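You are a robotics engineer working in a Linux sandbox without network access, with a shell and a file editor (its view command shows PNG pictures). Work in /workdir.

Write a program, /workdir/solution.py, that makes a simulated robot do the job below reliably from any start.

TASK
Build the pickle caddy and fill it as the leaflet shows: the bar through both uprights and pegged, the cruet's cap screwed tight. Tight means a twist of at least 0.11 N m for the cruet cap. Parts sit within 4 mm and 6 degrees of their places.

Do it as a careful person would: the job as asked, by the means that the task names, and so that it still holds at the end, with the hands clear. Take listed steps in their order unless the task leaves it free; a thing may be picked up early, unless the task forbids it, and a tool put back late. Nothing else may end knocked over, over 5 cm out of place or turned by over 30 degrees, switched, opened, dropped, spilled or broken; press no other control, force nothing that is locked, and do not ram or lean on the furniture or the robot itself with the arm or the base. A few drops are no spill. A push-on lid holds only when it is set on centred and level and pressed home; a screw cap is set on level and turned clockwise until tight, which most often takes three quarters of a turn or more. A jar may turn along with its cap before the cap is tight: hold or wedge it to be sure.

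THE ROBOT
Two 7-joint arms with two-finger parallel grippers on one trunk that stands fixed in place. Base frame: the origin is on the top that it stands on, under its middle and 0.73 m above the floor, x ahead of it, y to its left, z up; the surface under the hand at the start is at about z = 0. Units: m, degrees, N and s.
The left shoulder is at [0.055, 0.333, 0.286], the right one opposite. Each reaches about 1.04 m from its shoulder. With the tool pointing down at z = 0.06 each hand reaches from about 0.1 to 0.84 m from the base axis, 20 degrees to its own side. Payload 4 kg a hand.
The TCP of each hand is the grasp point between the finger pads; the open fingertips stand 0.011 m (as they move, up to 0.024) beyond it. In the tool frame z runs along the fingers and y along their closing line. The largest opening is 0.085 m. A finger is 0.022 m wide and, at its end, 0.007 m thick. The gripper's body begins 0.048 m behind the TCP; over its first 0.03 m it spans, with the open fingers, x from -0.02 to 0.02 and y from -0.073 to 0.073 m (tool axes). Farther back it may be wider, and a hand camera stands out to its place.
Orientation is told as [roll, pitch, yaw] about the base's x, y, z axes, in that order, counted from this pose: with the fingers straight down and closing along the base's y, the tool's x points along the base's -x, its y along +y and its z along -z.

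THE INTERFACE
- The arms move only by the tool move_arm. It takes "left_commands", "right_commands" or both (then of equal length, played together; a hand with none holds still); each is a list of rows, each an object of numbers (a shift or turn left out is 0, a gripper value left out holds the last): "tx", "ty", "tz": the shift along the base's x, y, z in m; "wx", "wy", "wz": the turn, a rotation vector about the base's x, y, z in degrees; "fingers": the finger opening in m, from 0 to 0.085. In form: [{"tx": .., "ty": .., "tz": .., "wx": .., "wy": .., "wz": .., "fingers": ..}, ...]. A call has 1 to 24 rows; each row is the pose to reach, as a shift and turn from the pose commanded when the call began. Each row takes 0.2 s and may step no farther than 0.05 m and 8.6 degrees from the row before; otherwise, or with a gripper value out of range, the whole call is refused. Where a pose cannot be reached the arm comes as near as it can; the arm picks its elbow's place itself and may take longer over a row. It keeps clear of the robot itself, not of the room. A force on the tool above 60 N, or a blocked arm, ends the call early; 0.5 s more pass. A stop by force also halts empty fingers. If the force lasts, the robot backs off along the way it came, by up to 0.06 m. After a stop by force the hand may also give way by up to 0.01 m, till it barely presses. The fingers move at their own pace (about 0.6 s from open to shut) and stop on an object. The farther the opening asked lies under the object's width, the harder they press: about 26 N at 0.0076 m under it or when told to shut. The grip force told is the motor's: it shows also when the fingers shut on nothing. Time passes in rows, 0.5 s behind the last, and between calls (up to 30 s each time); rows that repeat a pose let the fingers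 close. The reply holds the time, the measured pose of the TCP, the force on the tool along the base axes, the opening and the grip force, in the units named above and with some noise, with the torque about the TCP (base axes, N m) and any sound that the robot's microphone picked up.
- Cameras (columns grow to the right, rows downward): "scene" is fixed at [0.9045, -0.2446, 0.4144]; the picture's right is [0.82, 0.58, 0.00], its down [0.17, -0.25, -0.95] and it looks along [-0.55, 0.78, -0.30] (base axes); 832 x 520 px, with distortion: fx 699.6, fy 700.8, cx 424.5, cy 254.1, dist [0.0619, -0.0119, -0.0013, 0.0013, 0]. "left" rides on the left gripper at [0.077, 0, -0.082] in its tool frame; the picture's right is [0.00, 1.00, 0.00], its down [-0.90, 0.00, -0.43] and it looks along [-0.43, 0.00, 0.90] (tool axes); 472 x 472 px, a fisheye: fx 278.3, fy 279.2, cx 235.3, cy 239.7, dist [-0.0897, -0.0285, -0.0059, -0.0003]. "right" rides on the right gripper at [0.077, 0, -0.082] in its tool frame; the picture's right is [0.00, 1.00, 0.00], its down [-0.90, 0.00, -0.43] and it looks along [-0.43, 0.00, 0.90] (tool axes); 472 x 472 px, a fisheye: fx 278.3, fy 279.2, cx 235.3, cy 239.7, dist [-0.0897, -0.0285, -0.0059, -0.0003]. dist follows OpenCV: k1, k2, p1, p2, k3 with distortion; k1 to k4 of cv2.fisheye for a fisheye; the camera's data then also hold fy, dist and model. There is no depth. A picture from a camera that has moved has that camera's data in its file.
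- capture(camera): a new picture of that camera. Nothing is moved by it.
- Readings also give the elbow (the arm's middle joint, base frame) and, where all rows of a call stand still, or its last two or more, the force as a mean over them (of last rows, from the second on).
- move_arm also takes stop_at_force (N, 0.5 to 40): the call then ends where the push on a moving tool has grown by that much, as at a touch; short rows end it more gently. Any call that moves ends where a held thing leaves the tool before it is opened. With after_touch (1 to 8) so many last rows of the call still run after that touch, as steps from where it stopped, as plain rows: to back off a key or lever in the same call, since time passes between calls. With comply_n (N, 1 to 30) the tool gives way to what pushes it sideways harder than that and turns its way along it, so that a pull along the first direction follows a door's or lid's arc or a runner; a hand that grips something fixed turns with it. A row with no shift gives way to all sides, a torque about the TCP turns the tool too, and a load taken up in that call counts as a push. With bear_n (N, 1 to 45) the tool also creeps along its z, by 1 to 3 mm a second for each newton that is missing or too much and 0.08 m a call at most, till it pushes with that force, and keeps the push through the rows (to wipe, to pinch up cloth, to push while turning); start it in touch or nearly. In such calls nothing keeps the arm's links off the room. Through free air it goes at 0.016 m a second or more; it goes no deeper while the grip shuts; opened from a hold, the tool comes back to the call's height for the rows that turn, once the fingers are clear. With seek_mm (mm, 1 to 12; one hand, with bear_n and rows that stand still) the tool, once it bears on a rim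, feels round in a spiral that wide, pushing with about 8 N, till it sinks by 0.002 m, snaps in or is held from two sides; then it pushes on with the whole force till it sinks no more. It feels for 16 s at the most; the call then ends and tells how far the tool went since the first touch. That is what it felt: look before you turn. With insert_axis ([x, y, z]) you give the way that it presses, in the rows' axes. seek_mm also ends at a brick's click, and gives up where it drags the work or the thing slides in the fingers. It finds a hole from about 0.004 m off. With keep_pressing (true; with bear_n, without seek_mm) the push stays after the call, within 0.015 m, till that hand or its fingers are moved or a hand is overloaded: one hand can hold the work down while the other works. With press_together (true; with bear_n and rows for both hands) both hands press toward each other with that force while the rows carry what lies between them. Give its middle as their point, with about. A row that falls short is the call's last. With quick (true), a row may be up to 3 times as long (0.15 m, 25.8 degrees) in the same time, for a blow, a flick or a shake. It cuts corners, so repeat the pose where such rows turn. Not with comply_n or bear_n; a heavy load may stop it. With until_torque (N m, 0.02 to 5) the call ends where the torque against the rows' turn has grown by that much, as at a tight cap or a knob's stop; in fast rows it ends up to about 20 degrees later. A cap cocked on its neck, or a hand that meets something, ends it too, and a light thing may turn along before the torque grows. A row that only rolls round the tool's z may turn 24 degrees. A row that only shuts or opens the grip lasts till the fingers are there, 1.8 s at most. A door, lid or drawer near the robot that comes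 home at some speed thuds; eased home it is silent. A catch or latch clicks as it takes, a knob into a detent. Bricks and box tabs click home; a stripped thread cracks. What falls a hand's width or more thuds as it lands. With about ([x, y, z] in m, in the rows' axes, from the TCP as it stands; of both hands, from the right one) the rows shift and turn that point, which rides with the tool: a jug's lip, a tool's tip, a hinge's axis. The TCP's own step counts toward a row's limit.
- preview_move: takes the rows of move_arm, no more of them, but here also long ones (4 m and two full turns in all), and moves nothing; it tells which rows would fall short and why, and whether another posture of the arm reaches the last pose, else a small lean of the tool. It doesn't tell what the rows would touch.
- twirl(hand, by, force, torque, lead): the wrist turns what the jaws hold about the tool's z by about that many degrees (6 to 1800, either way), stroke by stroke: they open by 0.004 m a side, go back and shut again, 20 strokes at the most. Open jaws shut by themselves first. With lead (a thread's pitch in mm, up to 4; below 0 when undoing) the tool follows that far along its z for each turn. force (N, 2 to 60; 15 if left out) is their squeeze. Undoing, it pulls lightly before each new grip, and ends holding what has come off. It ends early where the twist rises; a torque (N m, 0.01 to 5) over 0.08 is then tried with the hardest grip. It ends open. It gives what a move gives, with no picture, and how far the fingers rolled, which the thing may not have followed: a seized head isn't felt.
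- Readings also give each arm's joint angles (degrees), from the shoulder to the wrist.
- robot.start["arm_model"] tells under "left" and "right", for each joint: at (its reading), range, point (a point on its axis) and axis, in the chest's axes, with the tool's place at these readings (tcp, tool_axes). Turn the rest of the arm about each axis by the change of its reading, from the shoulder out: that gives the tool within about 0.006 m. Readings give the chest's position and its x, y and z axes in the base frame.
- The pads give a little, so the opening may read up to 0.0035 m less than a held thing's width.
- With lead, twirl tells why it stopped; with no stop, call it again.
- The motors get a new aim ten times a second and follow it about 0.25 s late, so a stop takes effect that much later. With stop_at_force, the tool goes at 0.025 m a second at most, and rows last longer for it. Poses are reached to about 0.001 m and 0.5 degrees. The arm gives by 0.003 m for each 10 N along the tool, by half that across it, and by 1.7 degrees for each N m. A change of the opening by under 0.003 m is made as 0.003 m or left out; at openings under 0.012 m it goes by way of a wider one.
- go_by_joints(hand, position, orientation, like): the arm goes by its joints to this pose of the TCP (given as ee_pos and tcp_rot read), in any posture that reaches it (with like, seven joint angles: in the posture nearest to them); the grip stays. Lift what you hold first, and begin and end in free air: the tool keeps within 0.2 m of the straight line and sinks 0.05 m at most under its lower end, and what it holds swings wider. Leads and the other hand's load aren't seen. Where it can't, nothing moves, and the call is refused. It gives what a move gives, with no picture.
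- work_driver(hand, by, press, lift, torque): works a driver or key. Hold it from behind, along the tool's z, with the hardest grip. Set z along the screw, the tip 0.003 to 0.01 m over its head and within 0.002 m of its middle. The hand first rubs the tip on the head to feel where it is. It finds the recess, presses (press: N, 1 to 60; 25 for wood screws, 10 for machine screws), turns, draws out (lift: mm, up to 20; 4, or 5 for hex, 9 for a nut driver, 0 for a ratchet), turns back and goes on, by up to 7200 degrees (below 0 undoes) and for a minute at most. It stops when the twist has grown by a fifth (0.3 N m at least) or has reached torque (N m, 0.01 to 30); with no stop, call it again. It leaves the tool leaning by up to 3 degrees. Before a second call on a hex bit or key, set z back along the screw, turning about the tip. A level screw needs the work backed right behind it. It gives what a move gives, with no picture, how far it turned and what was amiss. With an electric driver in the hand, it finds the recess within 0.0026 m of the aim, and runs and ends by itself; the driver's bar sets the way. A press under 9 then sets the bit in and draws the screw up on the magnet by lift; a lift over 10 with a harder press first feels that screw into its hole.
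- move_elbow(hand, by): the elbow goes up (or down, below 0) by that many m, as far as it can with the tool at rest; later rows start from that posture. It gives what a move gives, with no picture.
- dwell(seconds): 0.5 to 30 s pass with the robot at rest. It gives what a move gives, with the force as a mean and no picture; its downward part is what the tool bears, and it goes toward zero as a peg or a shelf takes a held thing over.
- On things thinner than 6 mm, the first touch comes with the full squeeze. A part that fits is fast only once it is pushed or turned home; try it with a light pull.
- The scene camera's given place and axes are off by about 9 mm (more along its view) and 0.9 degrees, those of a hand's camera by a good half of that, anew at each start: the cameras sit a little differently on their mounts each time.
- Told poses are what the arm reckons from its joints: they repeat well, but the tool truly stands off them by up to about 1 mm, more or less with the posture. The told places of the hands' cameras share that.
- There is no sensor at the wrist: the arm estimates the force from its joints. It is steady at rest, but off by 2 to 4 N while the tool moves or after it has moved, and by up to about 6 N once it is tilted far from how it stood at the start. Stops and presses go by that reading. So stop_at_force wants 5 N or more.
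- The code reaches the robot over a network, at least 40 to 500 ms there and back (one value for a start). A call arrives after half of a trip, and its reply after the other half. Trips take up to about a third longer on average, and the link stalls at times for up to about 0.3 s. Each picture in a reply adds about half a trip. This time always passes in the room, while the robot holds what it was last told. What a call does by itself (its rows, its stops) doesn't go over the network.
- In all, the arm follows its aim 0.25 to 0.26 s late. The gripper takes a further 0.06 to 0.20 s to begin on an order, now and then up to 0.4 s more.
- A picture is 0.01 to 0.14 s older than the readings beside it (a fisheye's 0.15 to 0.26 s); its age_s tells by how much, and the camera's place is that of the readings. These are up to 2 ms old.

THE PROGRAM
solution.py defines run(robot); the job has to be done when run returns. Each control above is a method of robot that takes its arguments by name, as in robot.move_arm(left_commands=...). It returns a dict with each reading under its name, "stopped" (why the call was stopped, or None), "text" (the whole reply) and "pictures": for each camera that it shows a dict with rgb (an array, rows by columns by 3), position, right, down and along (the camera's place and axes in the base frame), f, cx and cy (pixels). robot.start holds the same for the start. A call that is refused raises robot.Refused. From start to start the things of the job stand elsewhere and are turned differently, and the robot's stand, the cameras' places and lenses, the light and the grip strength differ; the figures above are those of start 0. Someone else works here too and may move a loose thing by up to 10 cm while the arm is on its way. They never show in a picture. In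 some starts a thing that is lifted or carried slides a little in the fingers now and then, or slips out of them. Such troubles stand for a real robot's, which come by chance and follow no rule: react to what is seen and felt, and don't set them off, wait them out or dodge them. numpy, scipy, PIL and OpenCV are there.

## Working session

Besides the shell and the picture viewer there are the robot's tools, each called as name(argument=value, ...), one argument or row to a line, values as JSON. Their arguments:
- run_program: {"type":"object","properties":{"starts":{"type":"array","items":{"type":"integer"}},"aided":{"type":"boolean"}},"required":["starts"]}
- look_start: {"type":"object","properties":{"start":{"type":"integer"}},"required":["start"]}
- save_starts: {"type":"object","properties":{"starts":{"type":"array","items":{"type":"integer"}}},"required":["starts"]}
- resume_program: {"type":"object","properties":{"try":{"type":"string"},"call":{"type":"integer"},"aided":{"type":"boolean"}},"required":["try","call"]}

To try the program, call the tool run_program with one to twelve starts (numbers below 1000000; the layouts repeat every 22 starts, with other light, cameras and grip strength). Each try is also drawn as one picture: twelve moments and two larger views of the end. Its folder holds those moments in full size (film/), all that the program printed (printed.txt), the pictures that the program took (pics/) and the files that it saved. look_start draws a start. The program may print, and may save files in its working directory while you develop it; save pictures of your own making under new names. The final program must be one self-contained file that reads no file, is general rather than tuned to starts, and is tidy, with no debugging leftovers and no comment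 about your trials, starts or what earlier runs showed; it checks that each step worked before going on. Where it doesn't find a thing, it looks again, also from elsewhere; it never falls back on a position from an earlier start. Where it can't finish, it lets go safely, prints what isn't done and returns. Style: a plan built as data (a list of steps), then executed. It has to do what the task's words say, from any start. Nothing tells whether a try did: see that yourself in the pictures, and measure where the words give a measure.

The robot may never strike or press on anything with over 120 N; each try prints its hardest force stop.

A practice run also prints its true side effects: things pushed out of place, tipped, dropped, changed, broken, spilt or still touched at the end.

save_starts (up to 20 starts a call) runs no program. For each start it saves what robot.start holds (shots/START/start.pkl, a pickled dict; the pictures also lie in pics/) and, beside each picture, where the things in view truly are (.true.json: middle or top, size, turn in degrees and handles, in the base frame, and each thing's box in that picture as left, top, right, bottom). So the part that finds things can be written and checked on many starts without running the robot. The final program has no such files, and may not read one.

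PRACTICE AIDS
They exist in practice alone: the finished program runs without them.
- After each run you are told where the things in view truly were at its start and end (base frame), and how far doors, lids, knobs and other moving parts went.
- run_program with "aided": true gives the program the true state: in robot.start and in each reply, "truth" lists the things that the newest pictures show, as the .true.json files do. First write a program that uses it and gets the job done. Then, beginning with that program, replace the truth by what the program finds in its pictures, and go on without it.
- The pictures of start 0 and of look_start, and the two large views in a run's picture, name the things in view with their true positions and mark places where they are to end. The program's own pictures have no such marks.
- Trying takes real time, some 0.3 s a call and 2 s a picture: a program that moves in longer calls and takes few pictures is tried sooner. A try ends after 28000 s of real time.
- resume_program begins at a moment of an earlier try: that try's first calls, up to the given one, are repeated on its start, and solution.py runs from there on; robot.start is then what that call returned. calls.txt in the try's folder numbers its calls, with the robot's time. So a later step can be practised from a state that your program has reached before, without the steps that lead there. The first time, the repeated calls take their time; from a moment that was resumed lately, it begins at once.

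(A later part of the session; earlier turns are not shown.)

run_program(
  starts=[100,106,115,117,113,111,102,110,116,119,109,105],
  aided=true,
)

```text
start 100: the program ran to its end; ended at 1177 s after 736 calls; force stops 0; side effects: none; picture: runs/040_start100/film.png
truly, at the start (base frame, m): caddy base middle [0.452, 0.703, 0.024], turned -104.0 degrees; white pickle crock middle [0.348, 0.51, 0.038], turned 108.0 degrees; blue pickle crock middle [0.302, 0.821, 0.038], turned -84.0 degrees; soy cruet middle [0.483, 0.213, 0.023], turned 1.0 degrees; chilli shaker middle [0.215, 0.999, 0.052], turned 119.0 degrees; caddy upright middle [0.43, 0.451, 0.085], turned 90.0 degrees; locking peg middle [0.46, 0.361, 0.038], turned 90.0 degrees; caddy upright middle [0.428, 0.851, 0.085], turned 90.0 degrees; locking peg middle [0.458, 0.941, 0.038], turned 90.0 degrees; carrying bar middle [0.249, 0.65, 0.02], turned 90.0 degrees; white crock lid middle [0.324, 0.356, 0.025], turned 0.0 degrees; blue crock lid middle [0.201, 0.926, 0.023], turned 174.0 degrees; cruet cap middle [0.153, 0.344, 0.012], turned -27.0 degrees; pickle caddy leaflet middle [0.095, 0.65, 0.133], turned 90.0 degrees; teal t-shirt middle [0.328, -0.09, 0.022], its own corners (two of the hem, then the upper outer ends) [[0.379, -0.067, 0.003], [0.324, -0.096, 0.002], [0.296, -0.028, 0.001], [0.372, -0.205, 0.002]], the middle of its top edge [0.283, -0.125, 0.002], 22% lying open; black board middle [0.359, 0.651, 0.015], turned 90.0 degrees
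truly, at the end (base frame, m): caddy base middle [0.454, 0.704, 0.024], turned -104.0 degrees; white pickle crock middle [0.429, 0.748, 0.044], turned 140.0 degrees; blue pickle crock middle [0.412, 0.678, 0.044], turned -66.0 degrees; soy cruet middle [0.497, 0.731, 0.055], turned -28.0 degrees; chilli shaker middle [0.481, 0.661, 0.058], turned 81.0 degrees; caddy upright middle [0.432, 0.618, 0.091], turned 76.0 degrees; locking peg middle [0.429, 0.61, 0.154], turned -104.0 degrees; caddy upright middle [0.475, 0.79, 0.091], turned 76.0 degrees; locking peg middle [0.477, 0.801, 0.154], turned -105.0 degrees; carrying bar middle [0.454, 0.705, 0.142], turned 76.0 degrees; white crock lid middle [0.429, 0.749, 0.077], turned 50.0 degrees; blue crock lid middle [0.412, 0.679, 0.077], turned 158.0 degrees; cruet cap middle [0.497, 0.731, 0.094], turned -151.0 degrees; black board middle [0.359, 0.651, 0.015], turned 90.0 degrees; teal t-shirt middle [0.328, -0.09, 0.022], its own corners (two of the hem, then the upper outer ends) [[0.379, -0.067, 0.003], [0.324, -0.096, 0.002], [0.296, -0.028, 0.001], [0.372, -0.205, 0.002]], the middle of its top edge [0.283, -0.125, 0.002], 22% lying open; folded yellow t-shirt middle [0.385, -0.395, 0.031], turned 91.0 degrees
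peg 1: the peg 1 slipped out of the fingers
peg 2: the peg 2 slipped out of the fingers
the caddy is built and filled

start 106: the program ran to its end; ended at 983 s after 589 calls; force stops 0; side effects: none; picture: runs/040_start106/film.png
truly, at the start (base frame, m): caddy base middle [0.408, 0.648, 0.024], turned 94.0 degrees; white pickle crock middle [0.277, 0.479, 0.038], turned 89.0 degrees; blue pickle crock middle [0.27, 0.886, 0.038], turned -127.0 degrees; soy cruet middle [0.244, 0.377, 0.049], turned -3.0 degrees; chilli shaker middle [0.261, 0.811, 0.052], turned 0.0 degrees; caddy upright middle [0.392, 0.462, 0.085], turned 89.0 degrees; locking peg middle [0.42, 0.372, 0.038], turned 89.0 degrees; caddy upright middle [0.398, 0.862, 0.085], turned 89.0 degrees; locking peg middle [0.43, 0.952, 0.038], turned 89.0 degrees; carrying bar middle [0.215, 0.665, 0.02], turned 89.0 degrees; white crock lid middle [0.353, 0.285, 0.02], turned -45.0 degrees; blue crock lid middle [0.195, 0.973, 0.025], turned -178.0 degrees; cruet cap middle [0.155, 0.358, 0.02], turned -38.0 degrees; pickle caddy leaflet middle [0.05, 0.698, 0.133], turned 89.0 degrees; black board middle [0.325, 0.663, 0.015], turned 89.0 degrees; teal t-shirt middle [0.278, -0.09, 0.022], its own corners (two of the hem, then the upper outer ends) [[0.329, -0.067, 0.003], [0.274, -0.096, 0.002], [0.246, -0.028, 0.001], [0.322, -0.205, 0.002]], the middle of its top edge [0.233, -0.125, 0.002], 22% lying open
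truly, at the end (base frame, m): caddy base middle [0.407, 0.65, 0.024], turned 94.0 degrees; white pickle crock middle [0.445, 0.617, 0.044], turned 84.0 degrees; blue pickle crock middle [0.439, 0.689, 0.044], turned -136.0 degrees; soy cruet middle [0.372, 0.612, 0.055], turned -130.0 degrees; chilli shaker middle [0.37, 0.684, 0.058], turned -30.0 degrees; caddy upright middle [0.412, 0.563, 0.091], turned 94.0 degrees; locking peg middle [0.412, 0.55, 0.154], turned 93.0 degrees; caddy upright middle [0.401, 0.738, 0.091], turned 94.0 degrees; locking peg middle [0.4, 0.747, 0.154], turned 94.0 degrees; carrying bar middle [0.406, 0.649, 0.142], turned 94.0 degrees; white crock lid middle [0.444, 0.617, 0.077], turned 21.0 degrees; blue crock lid middle [0.44, 0.69, 0.077], turned 167.0 degrees; cruet cap middle [0.372, 0.612, 0.094], turned 57.0 degrees; black board middle [0.325, 0.663, 0.015], turned 89.0 degrees; folded yellow t-shirt middle [0.335, -0.395, 0.031], turned 91.0 degrees; teal t-shirt middle [0.278, -0.09, 0.022], its own corners (two of the hem, then the upper outer ends) [[0.329, -0.067, 0.003], [0.274, -0.096, 0.002], [0.246, -0.028, 0.001], [0.322, -0.205, 0.002]], the middle of its top edge [0.233, -0.125, 0.002], 22% lying open
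peg 1: the peg 1 slipped out of the fingers
peg 2: the peg 2 slipped out of the fingers
the caddy is built and filled

start 115: the program ran to its end; ended at 1310 s after 707 calls; force stops 0; side effects: none; picture: runs/040_start115/film.png
truly, at the start (base frame, m): caddy base middle [0.43, 0.686, 0.024], turned 87.0 degrees; white pickle crock middle [0.541, 0.471, 0.033], turned -96.0 degrees; blue pickle crock middle [0.379, 1.023, 0.034], turned 104.0 degrees; soy cruet middle [0.346, 0.266, 0.037], turned -144.0 degrees; chilli shaker middle [0.351, 0.913, 0.052], turned -130.0 degrees; caddy upright middle [0.44, 0.45, 0.085], turned 90.0 degrees; locking peg middle [0.47, 0.36, 0.038], turned 90.0 degrees; caddy upright middle [0.44, 0.85, 0.085], turned 90.0 degrees; locking peg middle [0.47, 0.94, 0.038], turned 90.0 degrees; carrying bar middle [0.246, 0.674, 0.02], turned 104.0 degrees; white crock lid middle [0.26, 0.313, 0.025], turned -88.0 degrees; blue crock lid middle [0.266, 0.892, 0.025], turned -61.0 degrees; cruet cap middle [0.236, 0.428, 0.026], turned -158.0 degrees; pickle caddy leaflet middle [0.091, 0.626, 0.133], turned 91.0 degrees; teal t-shirt middle [0.328, -0.09, 0.022], its own corners (two of the hem, then the upper outer ends) [[0.379, -0.067, 0.003], [0.324, -0.096, 0.002], [0.296, -0.028, 0.001], [0.372, -0.205, 0.002]], the middle of its top edge [0.283, -0.125, 0.002], 22% lying open; black board middle [0.37, 0.65, 0.015], turned 90.0 degrees
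truly, at the end (base frame, m): caddy base middle [0.43, 0.688, 0.024], turned 86.0 degrees; white pickle crock middle [0.463, 0.65, 0.044], turned -52.0 degrees; blue pickle crock middle [0.467, 0.722, 0.044], turned 28.0 degrees; soy cruet middle [0.391, 0.653, 0.055], turned 40.0 degrees; chilli shaker middle [0.397, 0.727, 0.058], turned -151.0 degrees; caddy upright middle [0.424, 0.601, 0.091], turned 86.0 degrees; locking peg middle [0.423, 0.587, 0.154], turned -94.0 degrees; caddy upright middle [0.436, 0.776, 0.091], turned 86.0 degrees; locking peg middle [0.436, 0.785, 0.154], turned 86.0 degrees; carrying bar middle [0.43, 0.686, 0.142], turned 86.0 degrees; white crock lid middle [0.463, 0.649, 0.077], turned -56.0 degrees; blue crock lid middle [0.467, 0.723, 0.077], turned -56.0 degrees; cruet cap middle [0.391, 0.653, 0.094], turned 36.0 degrees; black board middle [0.37, 0.65, 0.015], turned 90.0 degrees; teal t-shirt middle [0.328, -0.09, 0.022], its own corners (two of the hem, then the upper outer ends) [[0.379, -0.067, 0.003], [0.324, -0.096, 0.002], [0.296, -0.028, 0.001], [0.372, -0.205, 0.002]], the middle of its top edge [0.283, -0.125, 0.002], 22% lying open; folded yellow t-shirt middle [0.385, -0.395, 0.031], turned 91.0 degrees
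peg 1: the peg 1 slipped out of the fingers
peg 2: the peg 2 slipped out of the fingers
the caddy is built and filled

start 117: the program ran to its end; ended at 1432 s after 860 calls; force stops 0; side effects: caddy peg0 on the floor; picture: runs/040_start117/film.png
truly, at the start (base frame, m): caddy base middle [0.363, 0.609, 0.024], turned -95.0 degrees; white pickle crock middle [0.253, 0.405, 0.038], turned -65.0 degrees; blue pickle crock middle [0.492, 0.935, 0.033], turned -23.0 degrees; soy cruet middle [0.294, 0.21, 0.037], turned -93.0 degrees; chilli shaker middle [0.302, 0.898, 0.052], turned 142.0 degrees; caddy upright middle [0.39, 0.4, 0.085], turned 90.0 degrees; locking peg middle [0.42, 0.31, 0.038], turned 90.0 degrees; caddy upright middle [0.39, 0.8, 0.085], turned 90.0 degrees; locking peg middle [0.42, 0.89, 0.038], turned 90.0 degrees; carrying bar middle [0.218, 0.691, 0.02], turned -89.0 degrees; white crock lid middle [0.305, 0.284, 0.025], turned -93.0 degrees; blue crock lid middle [0.198, 0.863, 0.025], turned -175.0 degrees; cruet cap middle [0.151, 0.297, 0.014], turned -119.0 degrees; pickle caddy leaflet middle [0.046, 0.649, 0.133], turned 89.0 degrees; teal t-shirt middle [0.278, -0.14, 0.022], its own corners (two of the hem, then the upper outer ends) [[0.329, -0.117, 0.003], [0.274, -0.146, 0.002], [0.246, -0.078, 0.001], [0.322, -0.255, 0.002]], the middle of its top edge [0.233, -0.175, 0.002], 22% lying open; black board middle [0.32, 0.6, 0.015], turned 90.0 degrees
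truly, at the end (base frame, m): caddy base middle [0.365, 0.61, 0.024], turned -96.0 degrees; white pickle crock middle [0.333, 0.649, 0.044], turned 7.0 degrees; blue pickle crock middle [0.327, 0.578, 0.044], turned 5.0 degrees; soy cruet middle [0.403, 0.642, 0.055], turned -180.0 degrees; chilli shaker middle [0.397, 0.571, 0.058], turned 100.0 degrees; caddy upright middle [0.356, 0.521, 0.091], turned 84.0 degrees; locking peg middle [1.228, 0.583, -0.726], turned -66.0 degrees; caddy upright middle [0.373, 0.698, 0.091], turned 84.0 degrees; locking peg middle [0.375, 0.708, 0.154], turned 84.0 degrees; carrying bar middle [0.365, 0.61, 0.142], turned -96.0 degrees; white crock lid middle [0.333, 0.648, 0.077], turned -4.0 degrees; blue crock lid middle [0.327, 0.578, 0.077], turned 171.0 degrees; cruet cap middle [0.403, 0.642, 0.094], turned 155.0 degrees; teal t-shirt middle [0.278, -0.14, 0.022], its own corners (two of the hem, then the upper outer ends) [[0.329, -0.117, 0.003], [0.274, -0.146, 0.002], [0.246, -0.078, 0.001], [0.322, -0.255, 0.002]], the middle of its top edge [0.233, -0.175, 0.002], 22% lying open; folded yellow t-shirt middle [0.335, -0.445, 0.031], turned 91.0 degrees; folded yellow t-shirt middle [0.325, -0.449, 0.01], turned 89.0 degrees
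white crock: the white crock is no longer where it was
peg 1: the peg 1 slipped out of the fingers
peg 1: the hand did not get to its goal
peg 1: the hand did not get to its goal
peg 2: the peg 2 slipped out of the fingers
peg 2: the peg 2 is not to be seen
peg 2: the peg 2 is not to be seen
peg 2: the peg 2 is not to be seen
GAVE UP peg 2
not done: peg 2

start 113: the program ran to its end; ended at 1739 s after 876 calls; force stops 0; side effects: none; picture: runs/040_start113/film.png
truly, at the start (base frame, m): caddy base middle [0.358, 0.597, 0.024], turned 3.0 degrees; white pickle crock middle [0.483, 0.415, 0.035], turned -168.0 degrees; blue pickle crock middle [0.275, 0.785, 0.038], turned 90.0 degrees; soy cruet middle [0.368, 0.216, 0.037], turned 124.0 degrees; chilli shaker middle [0.299, 0.719, 0.052], turned 33.0 degrees; caddy upright middle [0.39, 0.4, 0.085], turned 90.0 degrees; locking peg middle [0.42, 0.31, 0.038], turned 90.0 degrees; caddy upright middle [0.39, 0.8, 0.085], turned 90.0 degrees; locking peg middle [0.42, 0.89, 0.038], turned 90.0 degrees; carrying bar middle [0.21, 0.6, 0.02], turned 90.0 degrees; white crock lid middle [0.233, 0.274, 0.025], turned 94.0 degrees; blue crock lid middle [0.195, 0.84, 0.025], turned 79.0 degrees; cruet cap middle [0.152, 0.353, 0.014], turned 93.0 degrees; pickle caddy leaflet middle [0.045, 0.675, 0.133], turned 90.0 degrees; black board middle [0.32, 0.6, 0.015], turned 90.0 degrees; teal t-shirt middle [0.278, -0.14, 0.022], its own corners (two of the hem, then the upper outer ends) [[0.329, -0.117, 0.003], [0.274, -0.146, 0.002], [0.246, -0.078, 0.001], [0.322, -0.255, 0.002]], the middle of its top edge [0.233, -0.175, 0.002], 22% lying open
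truly, at the end (base frame, m): caddy base middle [0.358, 0.599, 0.024], turned 3.0 degrees; white pickle crock middle [0.325, 0.562, 0.044], turned -146.0 degrees; blue pickle crock middle [0.396, 0.567, 0.044], turned 33.0 degrees; soy cruet middle [0.319, 0.633, 0.055], turned 55.0 degrees; chilli shaker middle [0.393, 0.636, 0.058], turned 9.0 degrees; caddy upright middle [0.27, 0.594, 0.091], turned 3.0 degrees; locking peg middle [0.259, 0.594, 0.154], turned 3.0 degrees; caddy upright middle [0.447, 0.604, 0.091], turned 3.0 degrees; locking peg middle [0.456, 0.605, 0.154], turned -177.0 degrees; carrying bar middle [0.358, 0.599, 0.142], turned -177.0 degrees; white crock lid middle [0.325, 0.562, 0.077], turned 124.0 degrees; blue crock lid middle [0.396, 0.566, 0.077], turned 43.0 degrees; cruet cap middle [0.319, 0.633, 0.094], turned -14.0 degrees; black board middle [0.32, 0.6, 0.015], turned 90.0 degrees; teal t-shirt middle [0.278, -0.14, 0.022], its own corners (two of the hem, then the upper outer ends) [[0.329, -0.117, 0.003], [0.274, -0.146, 0.002], [0.246, -0.078, 0.001], [0.322, -0.255, 0.002]], the middle of its top edge [0.233, -0.175, 0.002], 22% lying open; folded yellow t-shirt middle [0.335, -0.445, 0.031], turned 91.0 degrees
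upright 1: the upright 1 slipped out of the fingers
upright 2: the upright 2 slipped out of the fingers
bar: the bar does not come to the middle
peg 1: the peg 1 slipped out of the fingers
peg 2: the peg 2 slipped out of the fingers
the caddy is built and filled

start 111: the program ran to its end; ended at 1557 s after 846 calls; force stops 0; side effects: none; picture: runs/040_start111/film.png
truly, at the start (base frame, m): caddy base middle [0.361, 0.687, 0.024], turned 80.0 degrees; white pickle crock middle [0.312, 0.487, 0.038], turned 96.0 degrees; blue pickle crock middle [0.309, 0.855, 0.038], turned 66.0 degrees; soy cruet middle [0.316, 0.275, 0.023], turned 179.0 degrees; chilli shaker middle [0.224, 1.123, 0.017], turned -2.0 degrees; caddy upright middle [0.406, 0.501, 0.085], turned 90.0 degrees; locking peg middle [0.436, 0.411, 0.038], turned 90.0 degrees; caddy upright middle [0.405, 0.901, 0.085], turned 90.0 degrees; locking peg middle [0.434, 0.991, 0.038], turned 90.0 degrees; carrying bar middle [0.225, 0.7, 0.02], turned 90.0 degrees; white crock lid middle [0.43, 0.332, 0.022], turned 49.0 degrees; blue crock lid middle [0.232, 0.976, 0.025], turned 117.0 degrees; cruet cap middle [0.207, 0.512, 0.026], turned 81.0 degrees; teal t-shirt middle [0.278, -0.04, 0.022], its own corners (two of the hem, then the upper outer ends) [[0.329, -0.017, 0.003], [0.274, -0.046, 0.002], [0.246, 0.022, 0.001], [0.322, -0.155, 0.002]], the middle of its top edge [0.233, -0.075, 0.002], 22% lying open; pickle caddy leaflet middle [0.059, 0.643, 0.133], turned 92.0 degrees; hand mill leaflet middle [-0.177, 0.92, 0.133], turned 90.0 degrees
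truly, at the end (base frame, m): caddy base middle [0.361, 0.689, 0.024], turned 80.0 degrees; white pickle crock middle [0.39, 0.647, 0.044], turned 102.0 degrees; blue pickle crock middle [0.402, 0.718, 0.044], turned 64.0 degrees; soy cruet middle [0.319, 0.658, 0.055], turned 135.0 degrees; chilli shaker middle [0.333, 0.731, 0.058], turned 77.0 degrees; caddy upright middle [0.346, 0.601, 0.091], turned 80.0 degrees; locking peg middle [0.344, 0.591, 0.154], turned -100.0 degrees; caddy upright middle [0.377, 0.775, 0.091], turned 80.0 degrees; locking peg middle [0.372, 0.767, 0.166], turned -100.0 degrees; carrying bar middle [0.361, 0.688, 0.142], turned 80.0 degrees; white crock lid middle [0.389, 0.647, 0.077], turned 101.0 degrees; blue crock lid middle [0.402, 0.719, 0.077], turned 106.0 degrees; folded yellow t-shirt middle [0.335, -0.345, 0.031], turned 91.0 degrees; folded yellow t-shirt middle [0.325, -0.349, 0.01], turned 89.0 degrees; teal t-shirt middle [0.278, -0.04, 0.022], its own corners (two of the hem, then the upper outer ends) [[0.329, -0.017, 0.003], [0.274, -0.046, 0.002], [0.246, 0.022, 0.001], [0.322, -0.155, 0.002]], the middle of its top edge [0.233, -0.075, 0.002], 22% lying open; black board middle [0.335, 0.7, 0.015], turned 90.0 degrees
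peg 1: the peg 1 slipped out of the fingers
peg 2: the peg 2 slipped out of the fingers
peg 2: the peg 2 is not to be seen
peg 2: the peg 2 is not to be seen
peg 2: the peg 2 is not to be seen
GAVE UP peg 2
not done: peg 2

start 102: the program ran to its end; ended at 1897 s after 1044 calls; force stops 0; side effects: none; picture: runs/040_start102/film.png
truly, at the start (base frame, m): caddy base middle [0.417, 0.687, 0.024], turned 7.0 degrees; white pickle crock middle [0.363, 0.462, 0.038], turned 167.0 degrees; blue pickle crock middle [0.3, 1.023, 0.034], turned -39.0 degrees; soy cruet middle [0.319, 0.215, 0.023], turned -2.0 degrees; chilli shaker middle [0.321, 0.93, 0.052], turned 4.0 degrees; caddy upright middle [0.448, 0.447, 0.085], turned 90.0 degrees; locking peg middle [0.478, 0.357, 0.038], turned 90.0 degrees; caddy upright middle [0.447, 0.847, 0.085], turned 90.0 degrees; locking peg middle [0.477, 0.937, 0.038], turned 90.0 degrees; carrying bar middle [0.268, 0.647, 0.02], turned 90.0 degrees; white crock lid middle [0.267, 0.36, 0.025], turned -107.0 degrees; blue crock lid middle [0.193, 0.917, 0.013], turned -22.0 degrees; cruet cap middle [0.182, 0.408, 0.014], turned -82.0 degrees; pickle caddy leaflet middle [0.095, 0.65, 0.133], turned 90.0 degrees; teal t-shirt middle [0.328, -0.09, 0.022], its own corners (two of the hem, then the upper outer ends) [[0.379, -0.067, 0.003], [0.324, -0.096, 0.002], [0.296, -0.028, 0.001], [0.372, -0.205, 0.002]], the middle of its top edge [0.283, -0.125, 0.002], 22% lying open; black board middle [0.378, 0.647, 0.015], turned 90.0 degrees
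truly, at the end (base frame, m): caddy base middle [0.418, 0.69, 0.024], turned 7.0 degrees; white pickle crock middle [0.387, 0.651, 0.044], turned 146.0 degrees; blue pickle crock middle [0.459, 0.66, 0.044], turned -82.0 degrees; soy cruet middle [0.377, 0.721, 0.055], turned -115.0 degrees; chilli shaker middle [0.45, 0.73, 0.058], turned -36.0 degrees; caddy upright middle [0.355, 0.668, 0.108], turned 13.0 degrees; locking peg middle [0.342, 0.665, 0.173], turned -168.0 degrees; caddy upright middle [0.508, 0.701, 0.091], turned 7.0 degrees; locking peg middle [0.502, 0.938, 0.027], turned 4.0 degrees; carrying bar middle [0.436, 0.685, 0.15], turned -168.0 degrees; white crock lid middle [0.387, 0.65, 0.077], turned -74.0 degrees; blue crock lid middle [0.459, 0.659, 0.077], turned -28.0 degrees; cruet cap middle [0.377, 0.721, 0.094], turned -156.0 degrees; teal t-shirt middle [0.328, -0.09, 0.022], its own corners (two of the hem, then the upper outer ends) [[0.379, -0.067, 0.003], [0.324, -0.096, 0.002], [0.296, -0.028, 0.001], [0.372, -0.205, 0.002]], the middle of its top edge [0.283, -0.125, 0.002], 22% lying open; folded yellow t-shirt middle [0.385, -0.395, 0.031], turned 91.0 degrees; folded yellow t-shirt middle [0.375, -0.399, 0.01], turned 89.0 degrees
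upright 1: the upright 1 slipped out of the fingers
upright 1: the upright 1 is no longer where it was
peg 1: the peg 1 slipped out of the fingers
peg 2: the peg 2 slipped out of the fingers
peg 2: the peg 2 did not go into its seat
peg 2: the peg 2 did not go into its seat
peg 2: the peg 2 did not go into its seat
GAVE UP peg 2
not done: peg 2

start 110: the program ran to its end; ended at 1996 s after 1104 calls; force stops 0; side effects: none; picture: runs/040_start110/film.png
truly, at the start (base frame, m): caddy base middle [0.35, 0.693, 0.024], turned 86.0 degrees; white pickle crock middle [0.337, 0.479, 0.038], turned -11.0 degrees; blue pickle crock middle [0.362, 0.98, 0.038], turned 179.0 degrees; soy cruet middle [0.479, 0.212, 0.023], turned -10.0 degrees; chilli shaker middle [0.514, 0.738, 0.052], turned 63.0 degrees; caddy upright middle [0.44, 0.45, 0.085], turned 90.0 degrees; locking peg middle [0.47, 0.36, 0.038], turned 90.0 degrees; caddy upright middle [0.44, 0.85, 0.085], turned 90.0 degrees; locking peg middle [0.47, 0.94, 0.038], turned 90.0 degrees; carrying bar middle [0.228, 0.587, 0.02], turned 95.0 degrees; white crock lid middle [0.285, 0.317, 0.025], turned 106.0 degrees; blue crock lid middle [0.274, 0.875, 0.025], turned 106.0 degrees; cruet cap middle [0.249, 0.386, 0.026], turned 41.0 degrees; black board middle [0.37, 0.65, 0.015], turned 90.0 degrees; teal t-shirt middle [0.328, -0.09, 0.022], its own corners (two of the hem, then the upper outer ends) [[0.379, -0.067, 0.003], [0.324, -0.096, 0.002], [0.296, -0.028, 0.001], [0.372, -0.205, 0.002]], the middle of its top edge [0.283, -0.125, 0.002], 22% lying open; pickle caddy leaflet middle [0.089, 0.653, 0.133], turned 91.0 degrees
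truly, at the end (base frame, m): caddy base middle [0.353, 0.734, 0.024], turned 84.0 degrees; white pickle crock middle [0.385, 0.694, 0.044], turned 11.0 degrees; blue pickle crock middle [0.392, 0.767, 0.044], turned 167.0 degrees; soy cruet middle [0.314, 0.702, 0.055], turned 138.0 degrees; chilli shaker middle [0.322, 0.774, 0.058], turned 60.0 degrees; caddy upright middle [0.344, 0.647, 0.091], turned 84.0 degrees; locking peg middle [0.343, 0.636, 0.154], turned 84.0 degrees; caddy upright middle [0.362, 0.822, 0.091], turned -96.0 degrees; locking peg middle [0.363, 0.831, 0.154], turned 84.0 degrees; carrying bar middle [0.353, 0.734, 0.142], turned 84.0 degrees; white crock lid middle [0.384, 0.694, 0.077], turned 161.0 degrees; blue crock lid middle [0.391, 0.767, 0.077], turned 77.0 degrees; cruet cap middle [0.314, 0.702, 0.094], turned 125.0 degrees; teal t-shirt middle [0.328, -0.09, 0.022], its own corners (two of the hem, then the upper outer ends) [[0.379, -0.067, 0.003], [0.324, -0.096, 0.002], [0.296, -0.028, 0.001], [0.372, -0.205, 0.002]], the middle of its top edge [0.283, -0.125, 0.002], 22% lying open; folded yellow t-shirt middle [0.385, -0.395, 0.031], turned 91.0 degrees; black board middle [0.37, 0.65, 0.015], turned 90.0 degrees
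upright 1: the upright 1 slipped out of the fingers
upright 2: the upright 2 slipped out of the fingers
upright 2: the fingers did not close on the upright 2 as they should
upright 2: the fingers did not close on the upright 2 as they should
peg 1: the peg 1 slipped out of the fingers
peg 1: the hand was held up on its way to the peg 1
peg 2: the peg 2 slipped out of the fingers
peg 2: the peg 2 is not to be seen
peg 2: the peg 2 is not to be seen
peg 2: the peg 2 is not to be seen
GAVE UP peg 2
not done: peg 2

start 116: the program ran to its end; ended at 1206 s after 744 calls; force stops 0; side effects: none; picture: runs/040_start116/film.png
truly, at the start (base frame, m): caddy base middle [0.406, 0.684, 0.024], turned 1.0 degrees; white pickle crock middle [0.355, 0.441, 0.038], turned 5.0 degrees; blue pickle crock middle [0.33, 0.852, 0.038], turned -83.0 degrees; soy cruet middle [0.402, 0.306, 0.049], turned -98.0 degrees; chilli shaker middle [0.4, 1.076, 0.017], turned 3.0 degrees; caddy upright middle [0.445, 0.449, 0.085], turned 91.0 degrees; locking peg middle [0.477, 0.359, 0.038], turned 91.0 degrees; caddy upright middle [0.439, 0.848, 0.085], turned 91.0 degrees; locking peg middle [0.467, 0.939, 0.038], turned 91.0 degrees; carrying bar middle [0.272, 0.565, 0.02], turned -88.0 degrees; white crock lid middle [0.306, 0.267, 0.019], turned 141.0 degrees; blue crock lid middle [0.192, 0.964, 0.019], turned 62.0 degrees; cruet cap middle [0.212, 0.388, 0.02], turned 99.0 degrees; pickle caddy leaflet middle [0.102, 0.649, 0.133], turned 91.0 degrees; teal t-shirt middle [0.328, -0.09, 0.022], its own corners (two of the hem, then the upper outer ends) [[0.379, -0.067, 0.003], [0.324, -0.096, 0.002], [0.296, -0.028, 0.001], [0.372, -0.205, 0.002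]], the middle of its top edge [0.283, -0.125, 0.002], 22% lying open; black board middle [0.372, 0.647, 0.015], turned 91.0 degrees
truly, at the end (base frame, m): caddy base middle [0.408, 0.685, 0.024], turned 1.0 degrees; white pickle crock middle [0.373, 0.649, 0.044], turned -17.0 degrees; blue pickle crock middle [0.445, 0.651, 0.044], turned -109.0 degrees; soy cruet middle [0.371, 0.72, 0.055], turned -160.0 degrees; chilli shaker middle [0.444, 0.722, 0.058], turned 42.0 degrees; caddy upright middle [0.319, 0.683, 0.091], turned 1.0 degrees; locking peg middle [0.506, 0.687, 0.154], turned -180.0 degrees; caddy upright middle [0.497, 0.687, 0.091], turned 1.0 degrees; locking peg middle [0.309, 0.684, 0.154], turned -179.0 degrees; carrying bar middle [0.407, 0.685, 0.142], turned 1.0 degrees; white crock lid middle [0.372, 0.649, 0.077], turned -165.0 degrees; blue crock lid middle [0.445, 0.651, 0.077], turned 15.0 degrees; cruet cap middle [0.371, 0.72, 0.094], turned 159.0 degrees; black board middle [0.372, 0.647, 0.015], turned 91.0 degrees; teal t-shirt middle [0.328, -0.09, 0.022], its own corners (two of the hem, then the upper outer ends) [[0.379, -0.067, 0.003], [0.324, -0.096, 0.002], [0.296, -0.028, 0.001], [0.372, -0.205, 0.002]], the middle of its top edge [0.283, -0.125, 0.002], 22% lying open; folded yellow t-shirt middle [0.385, -0.395, 0.031], turned 91.0 degrees
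peg 1: the peg 1 slipped out of the fingers
peg 2: the peg 2 slipped out of the fingers
the caddy is built and filled

start 119: the program ran to its end; ended at 1786 s after 1009 calls; force stops 0; side effects: none; picture: runs/040_start119/film.png
truly, at the start (base frame, m): caddy base middle [0.415, 0.665, 0.024], turned 18.0 degrees; white pickle crock middle [0.36, 0.491, 0.038], turned -62.0 degrees; blue pickle crock middle [0.325, 0.907, 0.038], turned -14.0 degrees; soy cruet middle [0.497, 0.265, 0.037], turned -95.0 degrees; chilli shaker middle [0.386, 0.975, 0.052], turned 1.0 degrees; caddy upright middle [0.44, 0.45, 0.085], turned 90.0 degrees; locking peg middle [0.47, 0.36, 0.038], turned 90.0 degrees; caddy upright middle [0.44, 0.85, 0.085], turned 90.0 degrees; locking peg middle [0.47, 0.94, 0.038], turned 90.0 degrees; carrying bar middle [0.26, 0.62, 0.02], turned -89.0 degrees; white crock lid middle [0.372, 0.352, 0.025], turned 135.0 degrees; blue crock lid middle [0.194, 0.911, 0.016], turned 26.0 degrees; cruet cap middle [0.206, 0.366, 0.02], turned -123.0 degrees; pickle caddy leaflet middle [0.088, 0.643, 0.133], turned 89.0 degrees; teal t-shirt middle [0.328, -0.09, 0.022], its own corners (two of the hem, then the upper outer ends) [[0.379, -0.067, 0.003], [0.324, -0.096, 0.002], [0.296, -0.028, 0.001], [0.372, -0.205, 0.002]], the middle of its top edge [0.283, -0.125, 0.002], 22% lying open; black board middle [0.37, 0.65, 0.015], turned 90.0 degrees
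truly, at the end (base frame, m): caddy base middle [0.43, 0.668, 0.024], turned 16.0 degrees; white pickle crock middle [0.405, 0.624, 0.044], turned -68.0 degrees; blue pickle crock middle [0.473, 0.644, 0.044], turned -65.0 degrees; soy cruet middle [0.385, 0.693, 0.055], turned -4.0 degrees; chilli shaker middle [0.454, 0.713, 0.058], turned -12.0 degrees; caddy upright middle [0.344, 0.644, 0.091], turned -164.0 degrees; locking peg middle [0.335, 0.642, 0.154], turned 15.0 degrees; caddy upright middle [0.516, 0.692, 0.091], turned 16.0 degrees; locking peg middle [0.525, 0.695, 0.154], turned -165.0 degrees; carrying bar middle [0.43, 0.668, 0.142], turned 16.0 degrees; white crock lid middle [0.405, 0.624, 0.077], turned 167.0 degrees; blue crock lid middle [0.473, 0.644, 0.077], turned -24.0 degrees; cruet cap middle [0.385, 0.693, 0.094], turned 26.0 degrees; black board middle [0.37, 0.65, 0.015], turned 90.0 degrees; teal t-shirt middle [0.328, -0.09, 0.022], its own corners (two of the hem, then the upper outer ends) [[0.379, -0.067, 0.003], [0.324, -0.096, 0.002], [0.296, -0.028, 0.001], [0.372, -0.205, 0.002]], the middle of its top edge [0.283, -0.125, 0.002], 22% lying open; folded yellow t-shirt middle [0.385, -0.395, 0.031], turned 91.0 degrees
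upright 1: the upright 1 slipped out of the fingers
upright 1: the upright 1 is not to be seen
upright 1: the upright 1 cannot be reached
upright 1: the upright 1 could not be set right
peg 1: the peg 1 slipped out of the fingers
peg 2: the peg 2 slipped out of the fingers
the caddy is built and filled

start 109: the program ran to its end; ended at 1116 s after 725 calls; force stops 0; side effects: none; picture: runs/040_start109/film.png
truly, at the start (base frame, m): caddy base middle [0.39, 0.55, 0.024], turned 90.0 degrees; white pickle crock middle [0.347, 0.347, 0.038], turned 28.0 degrees; blue pickle crock middle [0.541, 0.803, 0.033], turned 151.0 degrees; soy cruet middle [0.474, 0.167, 0.037], turned -154.0 degrees; chilli shaker middle [0.512, 0.894, 0.052], turned -69.0 degrees; caddy upright middle [0.44, 0.35, 0.085], turned 90.0 degrees; locking peg middle [0.47, 0.26, 0.038], turned 90.0 degrees; caddy upright middle [0.44, 0.75, 0.085], turned 90.0 degrees; locking peg middle [0.47, 0.84, 0.038], turned 90.0 degrees; carrying bar middle [0.26, 0.55, 0.02], turned 90.0 degrees; white crock lid middle [0.378, 0.244, 0.025], turned -59.0 degrees; blue crock lid middle [0.288, 0.779, 0.025], turned 32.0 degrees; cruet cap middle [0.225, 0.281, 0.026], turned -48.0 degrees; pickle caddy leaflet middle [0.091, 0.643, 0.133], turned 88.0 degrees; hand mill leaflet middle [-0.127, 0.77, 0.133], turned 90.0 degrees; black board middle [0.37, 0.55, 0.015], turned 90.0 degrees
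truly, at the end (base frame, m): caddy base middle [0.39, 0.552, 0.024], turned 90.0 degrees; white pickle crock middle [0.426, 0.517, 0.044], turned 55.0 degrees; blue pickle crock middle [0.425, 0.589, 0.044], turned -180.0 degrees; soy cruet middle [0.355, 0.516, 0.055], turned -123.0 degrees; chilli shaker middle [0.355, 0.589, 0.058], turned -68.0 degrees; caddy upright middle [0.39, 0.463, 0.091], turned 90.0 degrees; locking peg middle [0.39, 0.454, 0.154], turned 90.0 degrees; caddy upright middle [0.391, 0.641, 0.091], turned 90.0 degrees; locking peg middle [0.391, 0.652, 0.154], turned 90.0 degrees; carrying bar middle [0.39, 0.553, 0.142], turned 90.0 degrees; white crock lid middle [0.425, 0.517, 0.077], turned -18.0 degrees; blue crock lid middle [0.425, 0.589, 0.077], turned 46.0 degrees; cruet cap middle [0.355, 0.516, 0.094], turned 14.0 degrees; black board middle [0.37, 0.55, 0.015], turned 90.0 degrees; teal t-shirt middle [0.328, -0.19, 0.022], its own corners (two of the hem, then the upper outer ends) [[0.379, -0.167, 0.003], [0.324, -0.196, 0.002], [0.296, -0.128, 0.001], [0.372, -0.305, 0.002]], the middle of its top edge [0.283, -0.225, 0.002], 22% lying open; pickle caddy leaflet middle [0.091, 0.643, 0.133], turned 88.0 degrees
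not done: the cap is screwed down, but was not felt to be tight
peg 1: the peg 1 slipped out of the fingers
peg 2: the peg 2 slipped out of the fingers
peg 2: the peg 2 is not to be seen
the caddy is built and filled

start 105: the program ran to its end; ended at 1644 s after 998 calls; force stops 0; side effects: none; picture: runs/040_start105/film.png
truly, at the start (base frame, m): caddy base middle [0.421, 0.609, 0.024], turned -111.0 degrees; white pickle crock middle [0.543, 0.427, 0.032], turned -115.0 degrees; blue pickle crock middle [0.512, 0.855, 0.038], turned 3.0 degrees; soy cruet middle [0.464, 0.233, 0.023], turned 0.0 degrees; chilli shaker middle [0.305, 0.872, 0.052], turned -175.0 degrees; caddy upright middle [0.44, 0.45, 0.085], turned 90.0 degrees; locking peg middle [0.47, 0.36, 0.038], turned 90.0 degrees; caddy upright middle [0.44, 0.85, 0.085], turned 90.0 degrees; locking peg middle [0.47, 0.94, 0.038], turned 90.0 degrees; carrying bar middle [0.26, 0.65, 0.02], turned 90.0 degrees; white crock lid middle [0.336, 0.268, 0.019], turned -175.0 degrees; blue crock lid middle [0.195, 0.935, 0.016], turned 143.0 degrees; cruet cap middle [0.178, 0.366, 0.014], turned -30.0 degrees; pickle caddy leaflet middle [0.094, 0.66, 0.133], turned 91.0 degrees; teal t-shirt middle [0.328, -0.09, 0.022], its own corners (two of the hem, then the upper outer ends) [[0.379, -0.067, 0.003], [0.324, -0.096, 0.002], [0.296, -0.028, 0.001], [0.372, -0.205, 0.002]], the middle of its top edge [0.283, -0.125, 0.002], 22% lying open; black board middle [0.37, 0.65, 0.015], turned 90.0 degrees
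truly, at the end (base frame, m): caddy base middle [0.423, 0.61, 0.024], turned -111.0 degrees; white pickle crock middle [0.404, 0.657, 0.044], turned -80.0 degrees; blue pickle crock middle [0.378, 0.59, 0.044], turned -94.0 degrees; soy cruet middle [0.47, 0.631, 0.055], turned -126.0 degrees; chilli shaker middle [0.445, 0.564, 0.058], turned 155.0 degrees; caddy upright middle [0.392, 0.527, 0.091], turned -111.0 degrees; caddy upright middle [0.455, 0.694, 0.091], turned -111.0 degrees; locking peg middle [0.461, 0.728, 0.028], turned 69.0 degrees; carrying bar middle [0.424, 0.61, 0.142], turned 69.0 degrees; white crock lid middle [0.405, 0.657, 0.077], turned -97.0 degrees; blue crock lid middle [0.379, 0.59, 0.077], turned 123.0 degrees; cruet cap middle [0.47, 0.631, 0.094], turned 166.0 degrees; teal t-shirt middle [0.328, -0.09, 0.022], its own corners (two of the hem, then the upper outer ends) [[0.379, -0.067, 0.003], [0.324, -0.096, 0.002], [0.296, -0.028, 0.001], [0.372, -0.205, 0.002]], the middle of its top edge [0.283, -0.125, 0.002], 22% lying open; folded yellow t-shirt middle [0.385, -0.395, 0.031], turned 91.0 degrees; folded yellow t-shirt middle [0.375, -0.399, 0.01], turned 89.0 degrees; pickle caddy leaflet middle [0.094, 0.66, 0.133], turned 91.0 degrees
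upright 1: the upright 1 slipped out of the fingers
upright 2: the upright 2 slipped out of the fingers
upright 2: the fingers did not close on the upright 2 as they should
upright 2: the fingers did not close on the upright 2 as they should
upright 2: the fingers did not close on the upright 2 as they should
upright 2: the fingers did not close on the upright 2 as they should
upright 2: the upright 2 slipped out of the fingers
upright 2: the upright 2 hangs askew in the fingers
peg 1: the peg 1 slipped out of the fingers
peg 1: the peg 1 cannot be reached
peg 1: the peg 1 cannot be reached
peg 1: the peg 1 cannot be reached
GAVE UP peg 1
peg 2: the peg 2 slipped out of the fingers
peg 2: the peg 2 is not to be seen
peg 2: the peg 2 is not to be seen
peg 2: the peg 2 is not to be seen
GAVE UP peg 2
not done: peg 2
```

```bash
cd /workdir; ls; ls runs | tail -30; wc -l src/*.py
```

```text
build.sh
dev
lg.sh
pics
runs
seg.sh
shots
solution.py
src
src_031
src_033
src_038
start0
tab.py
tab2.py
038_start93
038_start94
038_start95
038_start96
038_start97
038_start98
039_start56
039_start62
039_start65
039_start66
039_start67
039_start69
039_start70
039_start71
039_start72
039_start73
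039_start74
039_start91
040_start100
040_start102
040_start105
040_start106
040_start109
040_start110
040_start111
040_start113
040_start115
040_start116
040_start117
040_start119
   260 src/10_geometry.py
    94 src/20_parts.py
   133 src/30_views.py
   155 src/35_fit.py
   314 src/40_find.py
   109 src/50_arm.py
   292 src/55_plan.py
   132 src/58_hand.py
   383 src/60_work.py
   439 src/70_steps.py
  2311 total
```

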